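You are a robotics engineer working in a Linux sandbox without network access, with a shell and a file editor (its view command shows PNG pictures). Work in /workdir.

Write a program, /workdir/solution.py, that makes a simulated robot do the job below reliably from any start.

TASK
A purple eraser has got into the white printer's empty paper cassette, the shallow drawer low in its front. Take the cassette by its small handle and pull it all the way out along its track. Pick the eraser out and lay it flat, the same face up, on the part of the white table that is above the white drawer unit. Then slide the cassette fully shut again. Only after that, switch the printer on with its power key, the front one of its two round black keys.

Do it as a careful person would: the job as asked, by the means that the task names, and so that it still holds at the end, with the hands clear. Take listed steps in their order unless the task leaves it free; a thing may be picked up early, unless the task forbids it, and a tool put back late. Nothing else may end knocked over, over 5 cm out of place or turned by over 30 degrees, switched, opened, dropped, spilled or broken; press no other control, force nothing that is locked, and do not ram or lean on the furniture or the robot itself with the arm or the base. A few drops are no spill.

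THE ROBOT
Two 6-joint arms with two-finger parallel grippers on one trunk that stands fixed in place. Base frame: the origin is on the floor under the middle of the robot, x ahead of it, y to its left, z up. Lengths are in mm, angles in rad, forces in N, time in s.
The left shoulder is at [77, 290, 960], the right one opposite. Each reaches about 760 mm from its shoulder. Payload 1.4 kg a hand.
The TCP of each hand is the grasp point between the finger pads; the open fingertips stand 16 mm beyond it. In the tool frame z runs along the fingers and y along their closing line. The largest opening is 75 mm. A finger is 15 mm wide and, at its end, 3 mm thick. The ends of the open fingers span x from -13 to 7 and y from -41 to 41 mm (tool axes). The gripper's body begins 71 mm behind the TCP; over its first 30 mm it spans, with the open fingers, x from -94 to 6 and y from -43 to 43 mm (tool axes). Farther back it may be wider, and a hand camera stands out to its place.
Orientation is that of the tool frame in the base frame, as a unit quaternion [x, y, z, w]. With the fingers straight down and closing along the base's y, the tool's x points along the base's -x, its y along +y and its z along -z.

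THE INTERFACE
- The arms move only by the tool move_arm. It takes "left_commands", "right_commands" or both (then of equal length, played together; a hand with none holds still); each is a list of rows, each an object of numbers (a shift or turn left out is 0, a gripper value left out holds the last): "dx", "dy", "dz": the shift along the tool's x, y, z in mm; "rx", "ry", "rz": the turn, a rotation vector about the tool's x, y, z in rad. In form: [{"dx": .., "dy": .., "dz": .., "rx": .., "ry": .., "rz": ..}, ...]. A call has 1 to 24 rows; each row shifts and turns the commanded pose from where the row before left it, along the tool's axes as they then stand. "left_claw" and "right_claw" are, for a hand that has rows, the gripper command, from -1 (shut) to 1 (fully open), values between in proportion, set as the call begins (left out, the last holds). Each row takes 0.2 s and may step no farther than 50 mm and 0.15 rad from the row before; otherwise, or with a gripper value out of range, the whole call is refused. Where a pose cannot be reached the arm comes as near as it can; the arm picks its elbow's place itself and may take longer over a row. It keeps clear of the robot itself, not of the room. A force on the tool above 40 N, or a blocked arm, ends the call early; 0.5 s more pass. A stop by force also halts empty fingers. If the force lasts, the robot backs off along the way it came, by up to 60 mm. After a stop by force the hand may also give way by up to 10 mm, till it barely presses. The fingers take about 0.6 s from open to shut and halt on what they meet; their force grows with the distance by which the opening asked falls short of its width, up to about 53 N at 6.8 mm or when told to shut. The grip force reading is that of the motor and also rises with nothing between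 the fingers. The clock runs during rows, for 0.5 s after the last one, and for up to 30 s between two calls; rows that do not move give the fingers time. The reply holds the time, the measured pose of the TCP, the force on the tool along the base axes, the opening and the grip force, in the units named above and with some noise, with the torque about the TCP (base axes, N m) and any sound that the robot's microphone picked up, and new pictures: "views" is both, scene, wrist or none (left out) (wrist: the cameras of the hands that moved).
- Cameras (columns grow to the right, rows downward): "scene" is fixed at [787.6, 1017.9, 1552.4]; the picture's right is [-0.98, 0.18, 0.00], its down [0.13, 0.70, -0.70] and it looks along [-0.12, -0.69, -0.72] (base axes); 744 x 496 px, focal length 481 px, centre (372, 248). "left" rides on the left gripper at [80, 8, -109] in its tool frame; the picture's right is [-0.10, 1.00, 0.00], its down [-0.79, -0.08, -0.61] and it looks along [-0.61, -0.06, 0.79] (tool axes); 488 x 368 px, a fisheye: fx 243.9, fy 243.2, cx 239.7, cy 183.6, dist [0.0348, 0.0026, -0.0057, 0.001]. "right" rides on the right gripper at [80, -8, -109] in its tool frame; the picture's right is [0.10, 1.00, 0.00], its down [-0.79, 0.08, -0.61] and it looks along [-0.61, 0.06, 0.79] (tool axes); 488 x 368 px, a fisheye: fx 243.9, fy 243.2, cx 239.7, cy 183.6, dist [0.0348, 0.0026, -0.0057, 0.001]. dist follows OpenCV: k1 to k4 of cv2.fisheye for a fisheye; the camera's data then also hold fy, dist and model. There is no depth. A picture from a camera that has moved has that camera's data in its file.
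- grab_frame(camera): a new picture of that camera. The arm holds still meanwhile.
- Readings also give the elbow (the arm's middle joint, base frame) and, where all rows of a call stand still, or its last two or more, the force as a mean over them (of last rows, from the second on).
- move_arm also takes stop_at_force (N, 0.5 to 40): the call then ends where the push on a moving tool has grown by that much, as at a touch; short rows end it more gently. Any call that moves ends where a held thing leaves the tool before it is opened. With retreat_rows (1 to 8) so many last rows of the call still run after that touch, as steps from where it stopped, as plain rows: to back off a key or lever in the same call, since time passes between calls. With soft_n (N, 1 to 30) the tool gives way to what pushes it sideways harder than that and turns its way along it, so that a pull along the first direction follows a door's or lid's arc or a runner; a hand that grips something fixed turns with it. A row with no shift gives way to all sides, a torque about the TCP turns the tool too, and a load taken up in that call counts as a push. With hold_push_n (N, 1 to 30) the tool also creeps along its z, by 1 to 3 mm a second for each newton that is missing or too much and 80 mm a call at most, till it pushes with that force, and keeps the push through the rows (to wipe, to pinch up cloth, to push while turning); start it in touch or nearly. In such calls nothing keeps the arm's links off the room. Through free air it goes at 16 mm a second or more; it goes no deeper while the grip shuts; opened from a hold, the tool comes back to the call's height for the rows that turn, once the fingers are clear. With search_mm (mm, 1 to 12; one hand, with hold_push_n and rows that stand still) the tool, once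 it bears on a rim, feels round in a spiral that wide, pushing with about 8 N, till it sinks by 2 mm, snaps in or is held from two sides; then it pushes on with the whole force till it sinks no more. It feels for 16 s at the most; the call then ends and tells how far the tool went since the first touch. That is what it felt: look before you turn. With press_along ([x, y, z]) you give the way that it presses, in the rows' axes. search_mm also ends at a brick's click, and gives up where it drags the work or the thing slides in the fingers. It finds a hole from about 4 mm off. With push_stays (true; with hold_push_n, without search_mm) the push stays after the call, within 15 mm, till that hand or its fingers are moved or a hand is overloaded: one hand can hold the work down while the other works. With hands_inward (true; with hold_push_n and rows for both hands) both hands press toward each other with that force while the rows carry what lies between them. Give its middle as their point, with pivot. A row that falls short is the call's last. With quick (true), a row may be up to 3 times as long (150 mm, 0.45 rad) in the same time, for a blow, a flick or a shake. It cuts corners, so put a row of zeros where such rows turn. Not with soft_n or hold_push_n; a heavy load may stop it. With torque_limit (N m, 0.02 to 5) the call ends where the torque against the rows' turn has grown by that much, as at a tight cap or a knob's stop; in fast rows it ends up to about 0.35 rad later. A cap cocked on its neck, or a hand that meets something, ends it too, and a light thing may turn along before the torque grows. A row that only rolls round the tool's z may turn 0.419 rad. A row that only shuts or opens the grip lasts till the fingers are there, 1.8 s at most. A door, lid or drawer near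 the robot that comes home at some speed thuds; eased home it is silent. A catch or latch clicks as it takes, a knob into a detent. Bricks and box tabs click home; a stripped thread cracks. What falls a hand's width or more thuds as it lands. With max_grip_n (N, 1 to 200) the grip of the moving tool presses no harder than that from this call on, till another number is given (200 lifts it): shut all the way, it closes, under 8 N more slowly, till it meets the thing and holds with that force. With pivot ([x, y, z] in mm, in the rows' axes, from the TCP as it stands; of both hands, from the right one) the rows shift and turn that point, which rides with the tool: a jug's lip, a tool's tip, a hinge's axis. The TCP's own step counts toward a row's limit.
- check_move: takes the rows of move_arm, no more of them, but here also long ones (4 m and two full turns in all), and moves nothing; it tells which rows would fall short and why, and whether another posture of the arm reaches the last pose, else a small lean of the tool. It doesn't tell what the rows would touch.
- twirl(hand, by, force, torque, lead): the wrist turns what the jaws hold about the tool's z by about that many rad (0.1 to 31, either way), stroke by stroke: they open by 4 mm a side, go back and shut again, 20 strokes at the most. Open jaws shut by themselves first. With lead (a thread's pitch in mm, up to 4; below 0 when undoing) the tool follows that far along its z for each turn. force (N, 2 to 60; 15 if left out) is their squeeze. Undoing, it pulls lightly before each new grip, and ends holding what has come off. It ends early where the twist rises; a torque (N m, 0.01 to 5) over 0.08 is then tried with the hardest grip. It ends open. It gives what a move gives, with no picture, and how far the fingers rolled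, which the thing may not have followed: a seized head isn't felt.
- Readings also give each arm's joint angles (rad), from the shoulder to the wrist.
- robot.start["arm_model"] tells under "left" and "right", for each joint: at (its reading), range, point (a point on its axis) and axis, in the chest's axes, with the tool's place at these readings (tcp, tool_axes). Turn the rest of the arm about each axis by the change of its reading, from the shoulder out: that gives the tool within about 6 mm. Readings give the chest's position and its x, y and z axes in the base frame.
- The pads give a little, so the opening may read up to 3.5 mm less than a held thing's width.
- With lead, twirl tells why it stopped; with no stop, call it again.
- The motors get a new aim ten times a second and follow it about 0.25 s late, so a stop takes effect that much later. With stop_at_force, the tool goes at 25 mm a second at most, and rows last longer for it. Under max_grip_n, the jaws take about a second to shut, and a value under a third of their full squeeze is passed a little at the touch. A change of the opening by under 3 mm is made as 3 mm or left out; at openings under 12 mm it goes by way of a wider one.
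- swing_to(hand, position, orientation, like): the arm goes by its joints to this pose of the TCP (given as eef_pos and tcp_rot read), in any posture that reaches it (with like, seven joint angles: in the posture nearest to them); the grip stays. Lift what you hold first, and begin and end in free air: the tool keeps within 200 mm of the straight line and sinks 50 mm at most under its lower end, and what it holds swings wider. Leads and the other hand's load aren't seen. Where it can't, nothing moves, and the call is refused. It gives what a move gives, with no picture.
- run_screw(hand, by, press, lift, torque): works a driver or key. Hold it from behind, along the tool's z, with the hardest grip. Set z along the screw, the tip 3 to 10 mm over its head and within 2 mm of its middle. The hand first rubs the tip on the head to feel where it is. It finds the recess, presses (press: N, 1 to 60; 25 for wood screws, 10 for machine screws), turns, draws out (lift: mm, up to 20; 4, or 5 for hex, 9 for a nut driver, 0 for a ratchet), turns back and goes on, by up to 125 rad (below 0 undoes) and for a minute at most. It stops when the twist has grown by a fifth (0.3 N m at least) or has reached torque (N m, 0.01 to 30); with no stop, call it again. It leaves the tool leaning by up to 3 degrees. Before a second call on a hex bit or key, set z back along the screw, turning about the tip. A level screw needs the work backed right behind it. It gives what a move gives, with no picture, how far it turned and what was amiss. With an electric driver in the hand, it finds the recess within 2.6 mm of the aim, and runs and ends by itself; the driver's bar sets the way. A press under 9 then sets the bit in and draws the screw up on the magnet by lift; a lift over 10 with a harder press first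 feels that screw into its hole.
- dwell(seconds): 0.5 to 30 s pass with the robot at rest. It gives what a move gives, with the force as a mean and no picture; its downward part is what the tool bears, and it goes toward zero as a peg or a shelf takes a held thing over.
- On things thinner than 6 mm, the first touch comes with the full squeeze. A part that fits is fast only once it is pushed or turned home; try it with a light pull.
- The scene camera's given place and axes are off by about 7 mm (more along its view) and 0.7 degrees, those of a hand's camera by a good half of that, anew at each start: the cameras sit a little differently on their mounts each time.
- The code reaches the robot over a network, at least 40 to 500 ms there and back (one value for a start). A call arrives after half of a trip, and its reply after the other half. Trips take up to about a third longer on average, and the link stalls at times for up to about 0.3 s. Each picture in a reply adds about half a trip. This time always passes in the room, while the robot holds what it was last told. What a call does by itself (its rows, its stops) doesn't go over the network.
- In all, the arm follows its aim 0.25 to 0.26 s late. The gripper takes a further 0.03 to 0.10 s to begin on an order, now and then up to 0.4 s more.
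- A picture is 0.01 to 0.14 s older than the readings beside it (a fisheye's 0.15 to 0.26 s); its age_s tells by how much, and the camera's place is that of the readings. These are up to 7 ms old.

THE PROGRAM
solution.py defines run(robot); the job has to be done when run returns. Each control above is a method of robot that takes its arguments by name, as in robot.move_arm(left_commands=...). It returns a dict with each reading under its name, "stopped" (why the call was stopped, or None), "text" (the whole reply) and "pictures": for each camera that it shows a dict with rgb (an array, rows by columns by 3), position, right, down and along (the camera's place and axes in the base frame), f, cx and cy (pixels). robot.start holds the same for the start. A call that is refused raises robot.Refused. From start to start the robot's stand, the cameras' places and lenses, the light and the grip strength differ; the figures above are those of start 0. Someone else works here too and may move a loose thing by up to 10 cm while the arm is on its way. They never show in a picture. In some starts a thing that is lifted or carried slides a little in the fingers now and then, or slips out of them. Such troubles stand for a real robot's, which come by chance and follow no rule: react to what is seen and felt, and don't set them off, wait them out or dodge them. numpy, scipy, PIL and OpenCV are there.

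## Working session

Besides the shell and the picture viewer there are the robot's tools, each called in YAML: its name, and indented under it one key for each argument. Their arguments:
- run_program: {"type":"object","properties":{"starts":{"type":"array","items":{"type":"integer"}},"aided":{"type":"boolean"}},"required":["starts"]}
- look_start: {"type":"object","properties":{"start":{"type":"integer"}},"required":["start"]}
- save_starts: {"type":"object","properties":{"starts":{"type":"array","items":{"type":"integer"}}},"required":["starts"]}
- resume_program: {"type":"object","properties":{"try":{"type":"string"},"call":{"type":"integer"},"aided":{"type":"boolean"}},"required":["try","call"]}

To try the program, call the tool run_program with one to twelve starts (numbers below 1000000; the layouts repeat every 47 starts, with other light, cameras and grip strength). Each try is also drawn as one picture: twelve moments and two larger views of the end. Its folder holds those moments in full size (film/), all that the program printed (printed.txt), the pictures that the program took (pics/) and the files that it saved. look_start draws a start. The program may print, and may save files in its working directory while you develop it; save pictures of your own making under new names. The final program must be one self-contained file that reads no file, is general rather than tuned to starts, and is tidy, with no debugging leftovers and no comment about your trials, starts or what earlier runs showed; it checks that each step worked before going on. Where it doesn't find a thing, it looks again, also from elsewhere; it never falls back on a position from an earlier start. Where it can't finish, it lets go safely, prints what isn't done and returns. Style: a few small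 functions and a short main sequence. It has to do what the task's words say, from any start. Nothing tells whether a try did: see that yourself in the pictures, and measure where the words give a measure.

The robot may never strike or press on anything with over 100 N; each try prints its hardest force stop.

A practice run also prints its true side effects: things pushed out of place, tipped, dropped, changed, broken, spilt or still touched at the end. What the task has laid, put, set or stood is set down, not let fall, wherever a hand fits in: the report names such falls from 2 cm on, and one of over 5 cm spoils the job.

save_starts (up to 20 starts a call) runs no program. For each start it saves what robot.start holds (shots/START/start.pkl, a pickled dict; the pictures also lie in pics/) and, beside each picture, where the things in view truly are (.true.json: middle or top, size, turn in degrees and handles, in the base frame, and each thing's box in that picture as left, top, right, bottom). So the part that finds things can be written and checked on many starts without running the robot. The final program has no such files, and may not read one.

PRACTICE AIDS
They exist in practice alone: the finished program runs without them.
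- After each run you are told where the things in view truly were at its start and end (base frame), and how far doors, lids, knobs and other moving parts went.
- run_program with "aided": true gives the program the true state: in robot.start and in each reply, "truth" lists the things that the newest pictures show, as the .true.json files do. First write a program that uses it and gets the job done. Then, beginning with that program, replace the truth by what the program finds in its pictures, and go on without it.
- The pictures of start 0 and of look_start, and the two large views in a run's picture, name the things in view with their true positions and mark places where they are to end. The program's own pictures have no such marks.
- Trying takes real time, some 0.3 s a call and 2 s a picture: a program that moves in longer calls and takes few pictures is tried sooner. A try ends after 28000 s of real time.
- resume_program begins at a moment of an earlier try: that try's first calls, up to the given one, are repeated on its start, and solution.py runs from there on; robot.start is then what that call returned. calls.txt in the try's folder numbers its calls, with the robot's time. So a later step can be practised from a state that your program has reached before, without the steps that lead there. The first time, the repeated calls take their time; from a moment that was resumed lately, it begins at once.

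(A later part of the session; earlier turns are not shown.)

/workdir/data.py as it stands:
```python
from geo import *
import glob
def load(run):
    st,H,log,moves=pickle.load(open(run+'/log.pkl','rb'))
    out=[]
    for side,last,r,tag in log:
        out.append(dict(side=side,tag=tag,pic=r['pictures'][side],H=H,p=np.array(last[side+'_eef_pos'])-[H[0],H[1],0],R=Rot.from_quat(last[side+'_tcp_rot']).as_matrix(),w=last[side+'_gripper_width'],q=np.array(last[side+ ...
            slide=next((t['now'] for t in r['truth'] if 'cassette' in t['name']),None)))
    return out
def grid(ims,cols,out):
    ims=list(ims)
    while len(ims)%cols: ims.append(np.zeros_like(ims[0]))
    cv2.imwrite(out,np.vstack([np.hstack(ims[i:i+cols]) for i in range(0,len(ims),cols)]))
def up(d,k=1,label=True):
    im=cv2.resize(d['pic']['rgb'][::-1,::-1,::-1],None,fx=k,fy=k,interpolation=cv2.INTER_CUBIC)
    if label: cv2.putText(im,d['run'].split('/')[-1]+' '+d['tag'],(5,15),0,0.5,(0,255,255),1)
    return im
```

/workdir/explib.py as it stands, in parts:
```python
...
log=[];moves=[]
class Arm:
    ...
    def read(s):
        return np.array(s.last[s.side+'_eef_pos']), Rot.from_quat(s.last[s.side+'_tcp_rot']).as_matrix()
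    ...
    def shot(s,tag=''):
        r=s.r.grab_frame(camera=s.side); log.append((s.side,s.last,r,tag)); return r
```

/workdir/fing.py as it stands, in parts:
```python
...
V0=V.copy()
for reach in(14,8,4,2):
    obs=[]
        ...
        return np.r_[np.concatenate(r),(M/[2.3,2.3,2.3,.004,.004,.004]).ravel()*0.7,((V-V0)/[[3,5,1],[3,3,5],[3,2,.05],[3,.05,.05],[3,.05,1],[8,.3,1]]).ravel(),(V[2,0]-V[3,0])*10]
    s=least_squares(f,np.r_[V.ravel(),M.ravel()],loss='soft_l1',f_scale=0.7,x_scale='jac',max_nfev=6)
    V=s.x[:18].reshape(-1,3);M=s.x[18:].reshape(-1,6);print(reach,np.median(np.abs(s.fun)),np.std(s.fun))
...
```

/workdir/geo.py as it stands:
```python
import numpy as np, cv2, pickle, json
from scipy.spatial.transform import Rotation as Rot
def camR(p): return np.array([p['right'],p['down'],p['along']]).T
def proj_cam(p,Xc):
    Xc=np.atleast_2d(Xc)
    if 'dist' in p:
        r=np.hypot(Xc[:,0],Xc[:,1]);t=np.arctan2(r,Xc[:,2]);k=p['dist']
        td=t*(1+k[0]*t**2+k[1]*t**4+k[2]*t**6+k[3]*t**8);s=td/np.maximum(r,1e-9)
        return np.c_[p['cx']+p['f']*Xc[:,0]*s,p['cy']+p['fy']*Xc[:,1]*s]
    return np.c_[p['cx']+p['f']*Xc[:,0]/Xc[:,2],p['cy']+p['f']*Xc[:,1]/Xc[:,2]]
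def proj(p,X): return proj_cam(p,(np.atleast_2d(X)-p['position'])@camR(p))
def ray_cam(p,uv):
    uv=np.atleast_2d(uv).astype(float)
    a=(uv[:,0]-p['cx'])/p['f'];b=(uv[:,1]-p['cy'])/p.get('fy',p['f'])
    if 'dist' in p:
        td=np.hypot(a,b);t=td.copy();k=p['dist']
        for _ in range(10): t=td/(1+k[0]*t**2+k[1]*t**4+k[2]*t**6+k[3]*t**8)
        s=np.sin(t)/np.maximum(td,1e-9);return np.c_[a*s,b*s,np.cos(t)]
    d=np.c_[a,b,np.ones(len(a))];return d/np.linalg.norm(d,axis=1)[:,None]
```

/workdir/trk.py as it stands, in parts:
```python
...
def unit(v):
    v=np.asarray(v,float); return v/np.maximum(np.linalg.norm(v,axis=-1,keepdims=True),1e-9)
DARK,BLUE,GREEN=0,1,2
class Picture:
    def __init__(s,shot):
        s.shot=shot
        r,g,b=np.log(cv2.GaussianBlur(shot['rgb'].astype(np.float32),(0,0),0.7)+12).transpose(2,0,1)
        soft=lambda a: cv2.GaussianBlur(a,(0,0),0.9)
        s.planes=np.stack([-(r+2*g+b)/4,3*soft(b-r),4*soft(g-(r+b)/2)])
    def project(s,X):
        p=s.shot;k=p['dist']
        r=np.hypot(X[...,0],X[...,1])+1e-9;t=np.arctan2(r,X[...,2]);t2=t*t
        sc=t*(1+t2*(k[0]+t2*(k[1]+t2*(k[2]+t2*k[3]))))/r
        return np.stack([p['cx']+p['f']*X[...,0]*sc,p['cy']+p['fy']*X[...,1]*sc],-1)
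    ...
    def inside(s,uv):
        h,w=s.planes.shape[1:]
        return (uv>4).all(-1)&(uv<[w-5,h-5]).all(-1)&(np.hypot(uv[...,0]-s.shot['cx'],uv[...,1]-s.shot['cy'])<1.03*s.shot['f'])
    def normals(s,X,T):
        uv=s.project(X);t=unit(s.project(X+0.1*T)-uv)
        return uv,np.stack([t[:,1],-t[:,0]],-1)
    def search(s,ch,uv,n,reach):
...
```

View /workdir/pics/a.png

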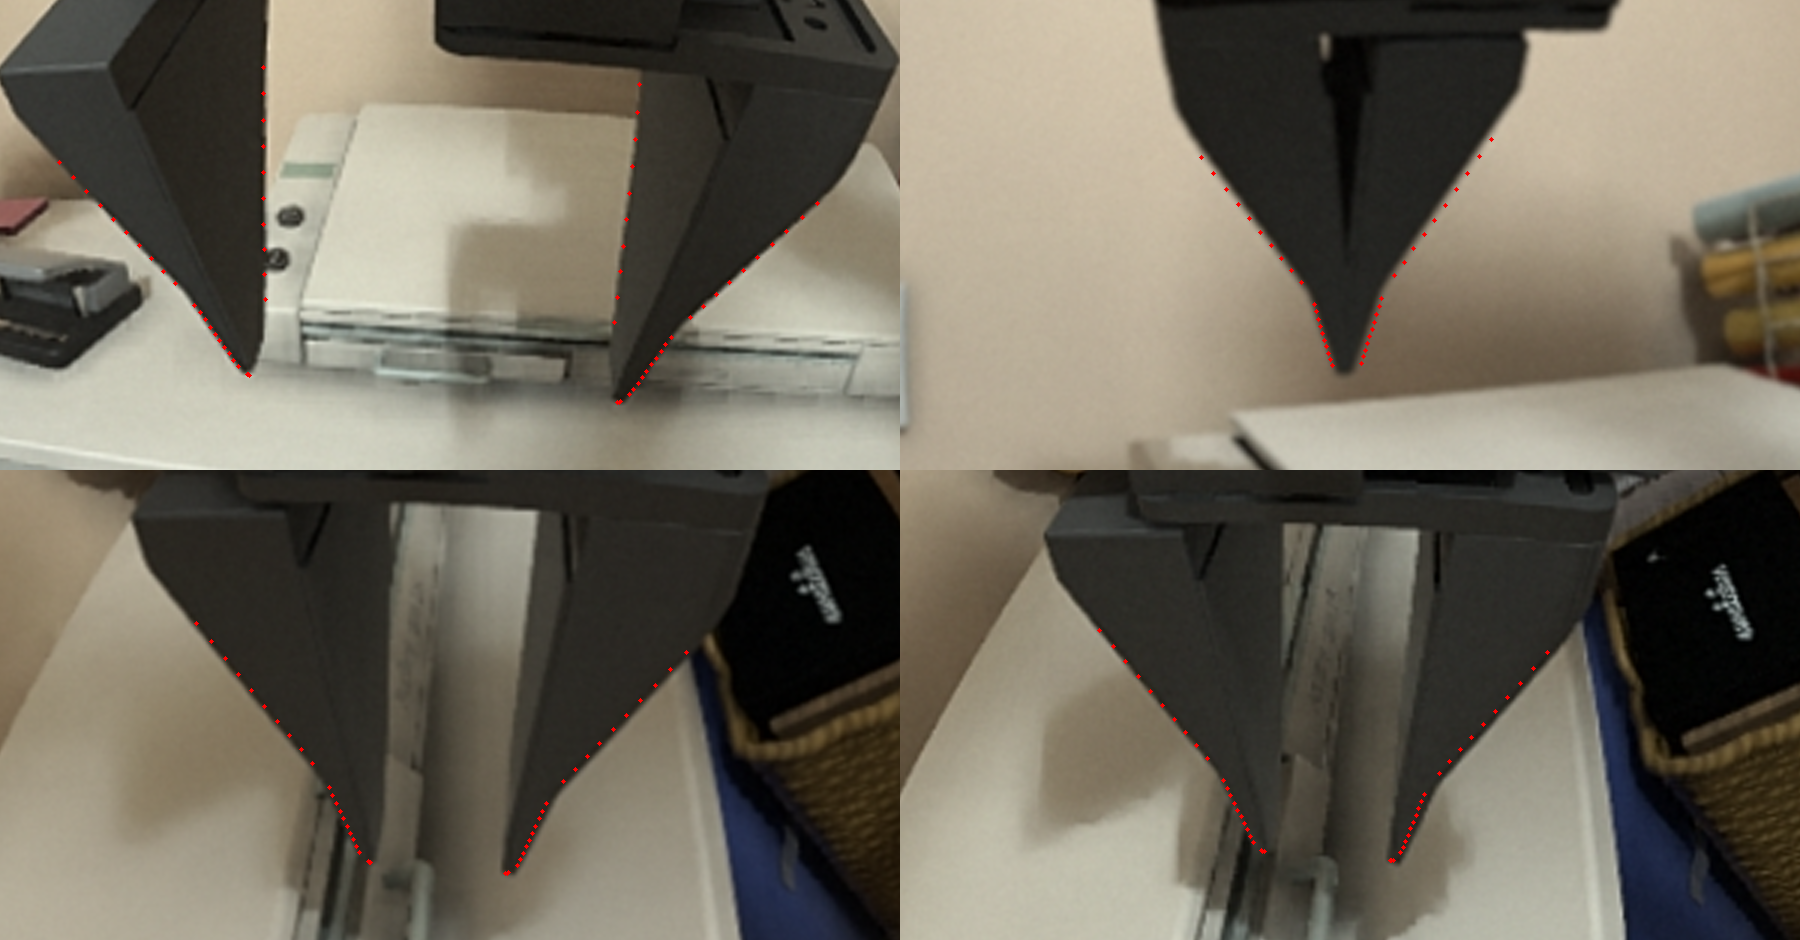

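```bash
cd /workdir; python3 - <<'E'
s=open('trk.py').read()
a=s.index("        r,g,b=np.log");b=s.index("    def project")
s=s[:a]+'''        rgb=cv2.GaussianBlur(shot['rgb'].astype(np.float32),(0,0),0.7)
        grey=rgb@np.float32([.25,.5,.25])
        r,g,b=np.log(cv2.GaussianBlur(rgb,(0,0),0.9)+12).transpose(2,0,1)
        s.grey=grey
        s.planes=np.stack([-grey/np.float32(np.percentile(grey,75)*0.7),3*(b-r),4*(g-(r+b)/2)])
'''+s[b:]
open('trk.py','w').write(s)
E
sed -i 's/for reach in(14,8,4,2):/for reach in(14,10,8,6,4,3,2,2):/; s/max_nfev=6/max_nfev=8/; s/^V=np.array.*/V=np.array([[5,22.3,-47.],[6,6.3,-11],[5,2.5,16],[5,0,16],[-7,0,15],[-44,0,-35]])/; s/g>0.15/g>0.08/' fing.py; time python3 fing.py
```

```text
SG 1
14 0.8919738386470433 2.8691606424039926
10 0.640375542355911 1.4691448366123991
8 0.2877136831937721 1.0173214100469425
6 0.2641736852596865 0.7760133818416878
4 0.2602554490043081 0.6862747350127831
3 0.2542302216950802 0.614985235500077
2 0.2188741772074799 0.49079422579783466
2 0.21752284951078832 0.47417572782373396
[[  7.51  21.16 -47.01]
 [  7.47   6.25 -11.05]
 [  7.09   1.69  16.  ]
 [  7.06   0.    16.  ]
 [-10.3   -0.05  15.  ]
 [-45.94   0.62 -34.95]]
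[[ 5.79 -0.66  1.79 -0.    0.36 -0.42]
 [ 1.81 -4.41 -1.25  0.    0.31  0.36]
 [-1.47 -3.34  2.76  0.07 -0.02  0.06]
 [-4.12  0.67  4.91  0.07 -0.35  0.2 ]
 [ 0.55 -2.89  2.08 -0.04 -0.32  0.28]
 [ 0.6  -0.56  6.66  0.22 -0.13  0.03]
 [ 0.04  0.13  4.87 -0.11  0.17 -0.03]
 [ 0.43 -2.23  5.05 -0.46 -0.29  0.38]
 [-4.09  0.24  3.1  -0.08  0.71 -0.22]
 [-3.45  5.09  1.72 -0.09 -0.09 -0.18]
 [-2.76 -0.08  9.12 -0.08 -0.08  0.2 ]
 [-1.99  2.71  4.34  0.04 -0.35  0.47]
 [ 4.5   0.44  6.17  0.5   0.19 -0.09]
 [-2.14 -0.09  3.21  0.01  0.7   0.26]
 [-1.92  1.64  4.72  0.07 -0.29  0.42]
 [ 2.93  1.47  5.79  0.17  0.25 -0.07]]
real	0m54.404s
user	0m58.674s
sys	0m0.208s
```

```bash
cd /workdir; cat >> trk.py <<'E'

UP=unit([-0.33,0,0.944]);SL=unit([0.944,0,0.33])
FRONT=(-1,0,0);LEFT=(0,1,0);ANY=(0,0,0)
# name, A, B, channel, facing, radius, moves
SEG=[
('table',(-56,-560,739),(-56,700,739),DARK,FRONT,0,0),
('legR',(-47,13,730),(-47,13,200),DARK,FRONT,0,0),
('legL',(-47,31,200),(-47,31,730),DARK,FRONT,0,0),
('slotT',(22.5,-270,795),(22.5,80,795),DARK,FRONT,0,0),
('slotB',(22.5,80,790),(22.5,-270,790),DARK,FRONT,0,0),
('gapLid',(24,80,804),(220,80,872.5),DARK,LEFT,0,0),
('gapPod',(220,83,869),(26,83,802),DARK,LEFT,0,0),
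('lidBack',(223,-350,880),(223,78,880),BLUE,UP,0,0),
('podBack',(223,88,870),(223,128,870),BLUE,UP,0,0),
('lidRight',(160,-355,857),(22,-355,809),DARK,UP,0,0),
('gR',(141.5,89,845),(153.5,89,849.2),GREEN,UP,0,0),
('gB',(153.5,89,849.2),(153.5,128.5,849.2),GREEN,UP,0,0),
('gL',(153.5,128.5,849.2),(141.5,128.5,845),GREEN,UP,0,0),
('gF',(141.5,128.5,845),(141.5,89,845),GREEN,UP,0,0),
('podFoot',(23,86,759),(23,128,759),DARK,FRONT,0,0),
('slotEnd',(22.5,-273,794),(22.5,-273,763),DARK,FRONT,0,0),
('bar1',(0,-29,776),(0,29,776),BLUE,ANY,2.7,1),
('bar2',(0,29,776),(0,-29,776),BLUE,ANY,2.7,1),
('postL1',(3,32,776),(15,32,776),BLUE,ANY,2.7,1),
('postL2',(15,32,776),(3,32,776),BLUE,ANY,2.7,1),
('postR1',(3,-32,776),(15,-32,776),BLUE,ANY,2.7,1),
('postR2',(15,-32,776),(3,-32,776),BLUE,ANY,2.7,1),
('panelLow',(17,-77,765),(17,77,765),DARK,FRONT,0,1),
('panelRear',(26,77,783),(26,-77,783),DARK,(0,0,1),0,1),
('panelEndR',(17,-79,782),(17,-79,766),DARK,FRONT,0,1),
('panelEndL',(17,79,766),(17,79,782),DARK,FRONT,0,1),
('wallR',(30,-78,782),(140,-78,782),BLUE,(0,0,1),0,1),
('wallLlow',(30,78,766),(140,78,766),DARK,LEFT,0,1),
]
KEY=dict(r=9.,h=4.,c=np.array([[58,108,819.],[98,108,833.]]))
def build(SEG,KEY):
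    rows=[]
    for i,(nm,A,B,ch,F,r,mv) in enumerate(SEG):
        A=np.array(A,float);B=np.array(B,float);L=np.linalg.norm(B-A)
        n=int(np.clip(1.6*L**0.5,3,60))
        for t in (np.arange(n)+.5)/n: rows.append([*(A+t*(B-A)),*unit(B-A),*F,r,mv,ch,i])
    for c in KEY['c']:
        for a in np.arange(16)*np.pi/8:
            o=np.cos(a)*SL+np.sin(a)*np.array([0,1,0]);T=np.cross(UP,o)
            rows.append([*(c+KEY['r']*o),*T,*-o,0,0,DARK,len(SEG)])
            rows.append([*(c+KEY['r']*o-KEY['h']*UP),*T,*o,0,0,DARK,len(SEG)+1])
    return np.array(rows)
def box(lo,hi): return np.c_[np.vstack([np.eye(3),-np.eye(3)]),np.r_[hi,-np.array(lo)]]
def solids(slide):
    top=np.r_[UP,UP@[22.7,0,800.6]]
    return [box((-56,-700,739),(280,900,757)),np.vstack([box((22.5,-355,757),(223,132,900)),top]),np.vstack([box((19,-355,790),(223,80,900)),top+[0,0,0,7]]),box((17-slide,-79,765),(160-slide,79,783))]
def hidden(eye,X,S):
    out=np.zeros(len(X),bool)
    for h in S:
        gap=h[:,3]-2.0-h[:,:3]@eye;rate=(X-eye)@h[:,:3].T
        t=gap/np.where(np.abs(rate)<1e-9,1e-9,rate)
        out|=np.where(rate<0,t,0).max(1)<np.where(rate>=0,t,1).min(1).clip(max=1)
    return out
def hand_mask(P,mp,mR,w):
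    m=np.zeros(P.planes.shape[1:],np.uint8)
    F=np.array([[8,0,16],[8,3,16],[-10,0,14],[8,7,-15],[8,30,-56],[-70,0,-56],[8,0,-56]])+[0,w/2,0]
    B=np.array([[x,y,z] for x in(-50,8) for y in(-48,0,48) for z in(-56,-125)])
    for pts in(F,F*[1,-1,1],B):
        cv2.fillConvexPoly(m,cv2.convexHull(P.project((pts-mp)@mR).round().astype(np.int32)),1)
    return cv2.dilate(m,np.ones((9,9),np.uint8))>0
class Fit:
    """x = shift(3) and turn(3, rad) of the hand about its TCP, slide"""
    def __init__(s,P,p,R,mp,mR,w,E):
        s.P,s.p,s.R,s.mp,s.mR,s.E=P,p,R,mp,mR,E;s.mask=hand_mask(P,mp,mR,w)
    def cam(s,x):
        R=Rot.from_rotvec(x[3:6]).as_matrix()@s.R
        return s.p+x[:3]+R@s.mp,R@s.mR
    def world(s,x,E):
        c,C=s.cam(x);X=E[:,:3]-np.outer(E[:,10],[x[6],0,0])
        return X+E[:,9:10]*unit(np.cross(X-c,E[:,3:6]))
    def visible(s,x):
        c,C=s.cam(x);E=s.E;X=s.world(x,E);uv=s.P.project((X-c)@C)
        ok=s.P.inside(uv)&(((c-X)*E[:,6:9]).sum(1)>=0)&~hidden(c,X,solids(x[6]))
        i=uv[ok].round().astype(int);ok[ok]=~s.mask[i[:,1],i[:,0]]
        return E[ok]
    def px(s,x,E):
        c,C=s.cam(x);return s.P.project((s.world(x,E)-c)@C)
    def match(s,x,E,reach):
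        c,C=s.cam(x);uv,n=s.P.normals((s.world(x,E)-c)@C,E[:,3:6]@C)
        o,g=s.P.search(E[:,11].astype(int),uv,n,reach);return uv,n,o,g
    def refine(s,x,x0,sig,reaches=(10,7,5,3,2,2)):
        for reach in reaches:
            E=s.visible(x);uv,n,o,g=s.match(x,E,reach)
            J=np.array([((s.px(x+d,E)-uv)*n).sum(1) for d in np.diag(sig*1e-3)]).T*1e3
            w0=np.tanh(np.maximum(g-0.015,0)/0.06);d=np.zeros(7);z=(x-x0)/sig
            for _ in range(5):
                w=w0/(1+((o-J@d)/(0.3*reach))**2)/(0.5*reach)**2
                d=np.linalg.solve(J.T@(J*w[:,None])+np.eye(7),J.T@(w*o)-z)
            x=x+d*sig
        E=s.visible(x);uv,n,o,g=s.match(x,E,2)
        good=np.tanh(np.maximum(g-0.015,0)/0.06)*np.exp(-0.5*(o/0.9)**2)
        return x,(good-0.25).sum()-0.5*(((x-x0)/sig)**2).sum(),good.mean() if len(good) else 0
    def best(s,x0,sig,n=20):
        rng=np.random.default_rng(0)
        return max((s.refine(x0+(i>0)*0.8*sig*rng.standard_normal(7),x0,sig) for i in range(n)),key=lambda r:r[1])
E
cat > fitall.py <<'E'
from data import *
from trk import *
import time
np.set_printoptions(precision=1,suppress=True,linewidth=150)
MT=pickle.load(open('mounts.pkl','rb'))
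def prep(d,E):
    p=d['pic'];m=MT[(d['run'],d['side'])]
    mp=d['R'].T@(p['position']-[*d['H'][:2],0]-d['p'])+m[:3]-[-0.33,0,4.06];mR=d['R'].T@camR(p)@Rot.from_rotvec(m[3:]).as_matrix()
    return Fit(Picture(p),d['p'],d['R'],mp,mR,d['w'],E)
def draw(d,F,x,k=2):
    im=up(d,k);E=F.visible(x);uv,n,o,g=F.match(x,E,2)
    for u,oo,gg in zip(uv,o,g):
        cv2.circle(im,tuple(int(round(v*8)) for v in ([487,367]-u)*k+(k-1)/2),10,(0,255,0) if gg>0.04 and abs(oo)<1 else (0,0,255),-1,cv2.LINE_AA,3)
    return im
def alld():
    DD=[]
    for s in range(8):
        D=load(f'runs/007_start{s}');sl=0
        for d in D:
            if d['slide'] is None: d['slide']=sl
            sl=d['slide']
        DD+=[d for d in D if d['tag']!='l_goal60']
    return DD
if __name__=='__main__':
    DD=alld();E=build(SEG,KEY);res=[];t=time.time()
    for d in DD:
        F=prep(d,E);x,sc,fr=F.best(np.r_[np.zeros(6),d['slide']],np.array([7,7,7,.04,.04,.04,.3]),20)
        res.append((x,sc,fr))
        if d['run'][-1] in'02': print(d['run'][-1],d['tag'],x[:3],np.degrees(x[3:6]),round(sc),round(fr,2))
    print(time.time()-t,len(DD))
    pickle.dump(res,open('poses.pkl','wb'))
E
time python3 fitall.py
```

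```text
0 survey0 [ 7.8 -3.  -5.3] [-0.   1.6 -0.6] 99 0.62
0 survey1 [ 2.9 -6.7 -1.9] [0.  2.1 0.7] 138 0.69
0 near80 [ 2.1 -3.  -6.9] [0.1 1.3 0.4] 102 0.61
0 near35 [ 3.  -1.7 -7.1] [ 0.1  1.3 -0.1] 74 0.53
0 near8 [ 3.9 -3.8 -7.1] [0.2 1.1 1.4] 48 0.48
0 held [ 9.6 -4.2 -6. ] [-0.3  1.4  1.3] 50 0.55
0 pulled [ 4.2 -6.  -5.7] [-0.2  1.4  0.4] 122 0.73
0 back [ 1.7 -5.2 -4.7] [-0.1  1.7  0.4] 131 0.71
0 over [ 3.1 -3.5 -6.2] [0.1 1.6 0.8] 100 0.61
0 r_er70 [ 0.5 -5.6 -5.8] [0.3 1.1 0.5] 54 0.54
0 r_er35 [ 0.7 -3.5 -6.7] [-1.   2.2 -0.7] 41 0.48
0 l_er130 [-4.8 -4.1 12.4] [-2.  -3.1  0.8] 95 0.53
0 l_er70 [-6.  -2.4 11.8] [-1.9 -3.2  0.9] 100 0.56
0 l_er35 [ 2.8 -3.3 10.9] [-2.1 -3.5  0.5] 62 0.45
0 l_goal150 [-1.1  4.3 13. ] [-0.3 -3.4 -0.2] 58 0.63
0 l_key70 [-10.6  -2.4  15.6] [-1.6 -3.2  1. ] 89 0.64
0 l_key30 [-5.8 -1.8 10.8] [-1.5 -3.5  0.6] 79 0.63
2 survey0 [  2.2 -11.2  -3.9] [-3.8  2.8  4.8] 77 0.51
2 survey1 [  2.6  -3.4 -16.4] [-5.   2.4  3.2] 114 0.61
2 near80 [ 4.  -0.1 -9.4] [-5.8  1.9 -3.2] 3 0.28
2 near35 [11.1 -4.4  5.5] [-4.1  3.5  3.7] 7 0.3
2 near8 [10.3 -4.3  3.9] [-4.2  3.4  3.3] 7 0.3
2 held [ 7.  -0.3  5.2] [-5.5  2.5  2.3] 13 0.32
2 pulled [17.2  0.9 -6. ] [-4.8  3.9 -2.7] 41 0.44
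2 back [11.8  6.  -9.5] [-5.3  3.3 -2.5] 21 0.33
2 over [  5.4   2.1 -11.1] [-5.7  1.8 -2.6] -2 0.26
2 r_er70 [  6.3  -4.6 -13.1] [-5.3  0.2  1. ] 26 0.43
2 r_er35 [  9.4 -10.9 -11.5] [-2.9  2.2  0.9] 0 0.28
2 r_key70 [  8.7   0.3 -14.9] [-5.3  0.2 -0.7] 18 0.41
2 r_key30 [  2.7  -0.9 -11.3] [-6.   1.9  2.2] 10 0.39
2 l_er130 [  4.6   2.8 -16.3] [0.6 3.  3.8] 71 0.51
2 l_er70 [ 8.  -3.  -0.5] [-0.7  3.   0.1] -21 0.18
2 l_er35 [-9.2  0.5  6.2] [-0.6 -1.9  0.2] -17 0.2
2 l_goal150 [-2.4  2.2 -4. ] [-2.9  3.8  2.5] 66 0.62
2 l_key70 [ -0.6   7.4 -11.2] [-0.9  4.1  2.2] 81 0.58
2 l_key30 [  0.5   4.9 -13.2] [-1.1  4.   1.7] 60 0.54
32.99937868118286 143
real	0m33.460s
user	0m33.474s
sys	0m0.107s
```

```bash
cd /workdir; ls -la; ls runs | head -50; cat trk.py
```

```text
total 100
drwxr-xr-x  6 agent agent  4096 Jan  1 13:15 .
drwxr-xr-x 22 root  root   4096 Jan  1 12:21 ..
-rw-r--r--  1 agent agent  4585 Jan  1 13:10 ba0.py
-rw-r--r--  1 agent agent   936 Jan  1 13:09 data.py
-rw-r--r--  1 agent agent  1834 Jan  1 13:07 explib.py
-rw-r--r--  1 agent agent  2587 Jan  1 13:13 fing.py
-rw-r--r--  1 agent agent  1322 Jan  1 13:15 fitall.py
-rw-r--r--  1 agent agent  1023 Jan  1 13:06 geo.py
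-rw-r--r--  1 agent agent  1331 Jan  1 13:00 kin.py
-rw-r--r--  1 agent agent  1682 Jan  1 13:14 mounts.pkl
drwxr-xr-x  2 agent agent  4096 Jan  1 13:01 pics
-rw-r--r--  1 agent agent 18151 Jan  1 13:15 poses.pkl
drwxr-xr-x 16 agent agent  4096 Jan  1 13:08 runs
-rw-r--r--  1 agent agent   640 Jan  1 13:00 sheet.py
drwxr-xr-x 42 agent agent  4096 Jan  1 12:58 shots
-rw-r--r--  1 agent agent  3763 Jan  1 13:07 solution.py
drwxr-xr-x  3 agent agent  4096 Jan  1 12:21 start0
-rw-r--r--  1 agent agent   653 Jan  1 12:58 tab.py
-rw-r--r--  1 agent agent  7107 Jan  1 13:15 trk.py
002_start1
004_start1
005_start0
005_start2
006_start0
006_start3
007_start0
007_start1
007_start2
007_start3
007_start4
007_start5
007_start6
007_start7
import numpy as np, cv2
from scipy.spatial.transform import Rotation as Rot
from scipy.ndimage import map_coordinates
def unit(v):
    v=np.asarray(v,float); return v/np.maximum(np.linalg.norm(v,axis=-1,keepdims=True),1e-9)
DARK,BLUE,GREEN=0,1,2
class Picture:
    def __init__(s,shot):
        s.shot=shot
        rgb=cv2.GaussianBlur(shot['rgb'].astype(np.float32),(0,0),0.7)
        grey=rgb@np.float32([.25,.5,.25])
        r,g,b=np.log(cv2.GaussianBlur(rgb,(0,0),0.9)+12).transpose(2,0,1)
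        s.grey=grey
        s.planes=np.stack([-grey/np.float32(np.percentile(grey,75)*0.7),3*(b-r),4*(g-(r+b)/2)])
    def project(s,X):
        p=s.shot;k=p['dist']
        r=np.hypot(X[...,0],X[...,1])+1e-9;t=np.arctan2(r,X[...,2]);t2=t*t
        sc=t*(1+t2*(k[0]+t2*(k[1]+t2*(k[2]+t2*k[3]))))/r
        return np.stack([p['cx']+p['f']*X[...,0]*sc,p['cy']+p['fy']*X[...,1]*sc],-1)
    def sample(s,ch,uv):
        h=s.planes.shape[1]
        return cv2.remap(s.planes.reshape(-1,s.planes.shape[2]),uv[...,0].astype(np.float32),(np.clip(uv[...,1],0,h-1)+h*ch[:,None]).astype(np.float32),cv2.INTER_LINEAR,borderMode=cv2.BORDER_REPLICATE)
    def inside(s,uv):
        h,w=s.planes.shape[1:]
        return (uv>4).all(-1)&(uv<[w-5,h-5]).all(-1)&(np.hypot(uv[...,0]-s.shot['cx'],uv[...,1]-s.shot['cy'])<1.03*s.shot['f'])
    def normals(s,X,T):
        uv=s.project(X);t=unit(s.project(X+0.1*T)-uv)
        return uv,np.stack([t[:,1],-t[:,0]],-1)
    def search(s,ch,uv,n,reach):
        o=np.arange(-reach-1.,reach+1.01,0.5)
        v=s.sample(ch,uv[:,None]+o[:,None]*n[:,None])
        g=v[:,2:]-v[:,:-2];o=o[1:-1]
        peak=(g[:,1:-1]>=g[:,2:])&(g[:,1:-1]>=g[:,:-2])
        val=np.where(peak,np.tanh(g[:,1:-1]/0.12),0)*np.exp(-0.5*(o[1:-1]/reach)**2)
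        i=val.argmax(1)+1;a=np.arange(len(i))
        l,c,r=g[a,i-1],g[a,i],g[a,i+1]
        return o[i]+0.25*(r-l)/np.maximum(2*c-l-r,1e-6)*peak[a,i-1],np.where(peak[a,i-1],c,0)

UP=unit([-0.33,0,0.944]);SL=unit([0.944,0,0.33])
FRONT=(-1,0,0);LEFT=(0,1,0);ANY=(0,0,0)
# name, A, B, channel, facing, radius, moves
SEG=[
('table',(-56,-560,739),(-56,700,739),DARK,FRONT,0,0),
('legR',(-47,13,730),(-47,13,200),DARK,FRONT,0,0),
('legL',(-47,31,200),(-47,31,730),DARK,FRONT,0,0),
('slotT',(22.5,-270,795),(22.5,80,795),DARK,FRONT,0,0),
('slotB',(22.5,80,790),(22.5,-270,790),DARK,FRONT,0,0),
('gapLid',(24,80,804),(220,80,872.5),DARK,LEFT,0,0),
('gapPod',(220,83,869),(26,83,802),DARK,LEFT,0,0),
('lidBack',(223,-350,880),(223,78,880),BLUE,UP,0,0),
('podBack',(223,88,870),(223,128,870),BLUE,UP,0,0),
('lidRight',(160,-355,857),(22,-355,809),DARK,UP,0,0),
('gR',(141.5,89,845),(153.5,89,849.2),GREEN,UP,0,0),
('gB',(153.5,89,849.2),(153.5,128.5,849.2),GREEN,UP,0,0),
('gL',(153.5,128.5,849.2),(141.5,128.5,845),GREEN,UP,0,0),
('gF',(141.5,128.5,845),(141.5,89,845),GREEN,UP,0,0),
('podFoot',(23,86,759),(23,128,759),DARK,FRONT,0,0),
('slotEnd',(22.5,-273,794),(22.5,-273,763),DARK,FRONT,0,0),
('bar1',(0,-29,776),(0,29,776),BLUE,ANY,2.7,1),
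('bar2',(0,29,776),(0,-29,776),BLUE,ANY,2.7,1),
('postL1',(3,32,776),(15,32,776),BLUE,ANY,2.7,1),
('postL2',(15,32,776),(3,32,776),BLUE,ANY,2.7,1),
('postR1',(3,-32,776),(15,-32,776),BLUE,ANY,2.7,1),
('postR2',(15,-32,776),(3,-32,776),BLUE,ANY,2.7,1),
('panelLow',(17,-77,765),(17,77,765),DARK,FRONT,0,1),
('panelRear',(26,77,783),(26,-77,783),DARK,(0,0,1),0,1),
('panelEndR',(17,-79,782),(17,-79,766),DARK,FRONT,0,1),
('panelEndL',(17,79,766),(17,79,782),DARK,FRONT,0,1),
('wallR',(30,-78,782),(140,-78,782),BLUE,(0,0,1),0,1),
('wallLlow',(30,78,766),(140,78,766),DARK,LEFT,0,1),
]
KEY=dict(r=9.,h=4.,c=np.array([[58,108,819.],[98,108,833.]]))
def build(SEG,KEY):
    rows=[]
    for i,(nm,A,B,ch,F,r,mv) in enumerate(SEG):
        A=np.array(A,float);B=np.array(B,float);L=np.linalg.norm(B-A)
        n=int(np.clip(1.6*L**0.5,3,60))
        for t in (np.arange(n)+.5)/n: rows.append([*(A+t*(B-A)),*unit(B-A),*F,r,mv,ch,i])
    for c in KEY['c']:
        for a in np.arange(16)*np.pi/8:
            o=np.cos(a)*SL+np.sin(a)*np.array([0,1,0]);T=np.cross(UP,o)
            rows.append([*(c+KEY['r']*o),*T,*-o,0,0,DARK,len(SEG)])
            rows.append([*(c+KEY['r']*o-KEY['h']*UP),*T,*o,0,0,DARK,len(SEG)+1])
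    return np.array(rows)
def box(lo,hi): return np.c_[np.vstack([np.eye(3),-np.eye(3)]),np.r_[hi,-np.array(lo)]]
def solids(slide):
    top=np.r_[UP,UP@[22.7,0,800.6]]
    return [box((-56,-700,739),(280,900,757)),np.vstack([box((22.5,-355,757),(223,132,900)),top]),np.vstack([box((19,-355,790),(223,80,900)),top+[0,0,0,7]]),box((17-slide,-79,765),(160-slide,79,783))]
def hidden(eye,X,S):
    out=np.zeros(len(X),bool)
    for h in S:
        gap=h[:,3]-2.0-h[:,:3]@eye;rate=(X-eye)@h[:,:3].T
        t=gap/np.where(np.abs(rate)<1e-9,1e-9,rate)
        out|=np.where(rate<0,t,0).max(1)<np.where(rate>=0,t,1).min(1).clip(max=1)
    return out
def hand_mask(P,mp,mR,w):
    m=np.zeros(P.planes.shape[1:],np.uint8)
    F=np.array([[8,0,16],[8,3,16],[-10,0,14],[8,7,-15],[8,30,-56],[-70,0,-56],[8,0,-56]])+[0,w/2,0]
    B=np.array([[x,y,z] for x in(-50,8) for y in(-48,0,48) for z in(-56,-125)])
    for pts in(F,F*[1,-1,1],B):
        cv2.fillConvexPoly(m,cv2.convexHull(P.project((pts-mp)@mR).round().astype(np.int32)),1)
    return cv2.dilate(m,np.ones((9,9),np.uint8))>0
class Fit:
    """x = shift(3) and turn(3, rad) of the hand about its TCP, slide"""
    def __init__(s,P,p,R,mp,mR,w,E):
        s.P,s.p,s.R,s.mp,s.mR,s.E=P,p,R,mp,mR,E;s.mask=hand_mask(P,mp,mR,w)
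    def cam(s,x):
        R=Rot.from_rotvec(x[3:6]).as_matrix()@s.R
        return s.p+x[:3]+R@s.mp,R@s.mR
    def world(s,x,E):
        c,C=s.cam(x);X=E[:,:3]-np.outer(E[:,10],[x[6],0,0])
        return X+E[:,9:10]*unit(np.cross(X-c,E[:,3:6]))
    def visible(s,x):
        c,C=s.cam(x);E=s.E;X=s.world(x,E);uv=s.P.project((X-c)@C)
        ok=s.P.inside(uv)&(((c-X)*E[:,6:9]).sum(1)>=0)&~hidden(c,X,solids(x[6]))
        i=uv[ok].round().astype(int);ok[ok]=~s.mask[i[:,1],i[:,0]]
        return E[ok]
    def px(s,x,E):
        c,C=s.cam(x);return s.P.project((s.world(x,E)-c)@C)
    def match(s,x,E,reach):
        c,C=s.cam(x);uv,n=s.P.normals((s.world(x,E)-c)@C,E[:,3:6]@C)
        o,g=s.P.search(E[:,11].astype(int),uv,n,reach);return uv,n,o,g
    def refine(s,x,x0,sig,reaches=(10,7,5,3,2,2)):
        for reach in reaches:
            E=s.visible(x);uv,n,o,g=s.match(x,E,reach)
            J=np.array([((s.px(x+d,E)-uv)*n).sum(1) for d in np.diag(sig*1e-3)]).T*1e3
            w0=np.tanh(np.maximum(g-0.015,0)/0.06);d=np.zeros(7);z=(x-x0)/sig
            for _ in range(5):
                w=w0/(1+((o-J@d)/(0.3*reach))**2)/(0.5*reach)**2
                d=np.linalg.solve(J.T@(J*w[:,None])+np.eye(7),J.T@(w*o)-z)
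            x=x+d*sig
        E=s.visible(x);uv,n,o,g=s.match(x,E,2)
        good=np.tanh(np.maximum(g-0.015,0)/0.06)*np.exp(-0.5*(o/0.9)**2)
        return x,(good-0.25).sum()-0.5*(((x-x0)/sig)**2).sum(),good.mean() if len(good) else 0
    def best(s,x0,sig,n=20):
        rng=np.random.default_rng(0)
        return max((s.refine(x0+(i>0)*0.8*sig*rng.standard_normal(7),x0,sig) for i in range(n)),key=lambda r:r[1])
```

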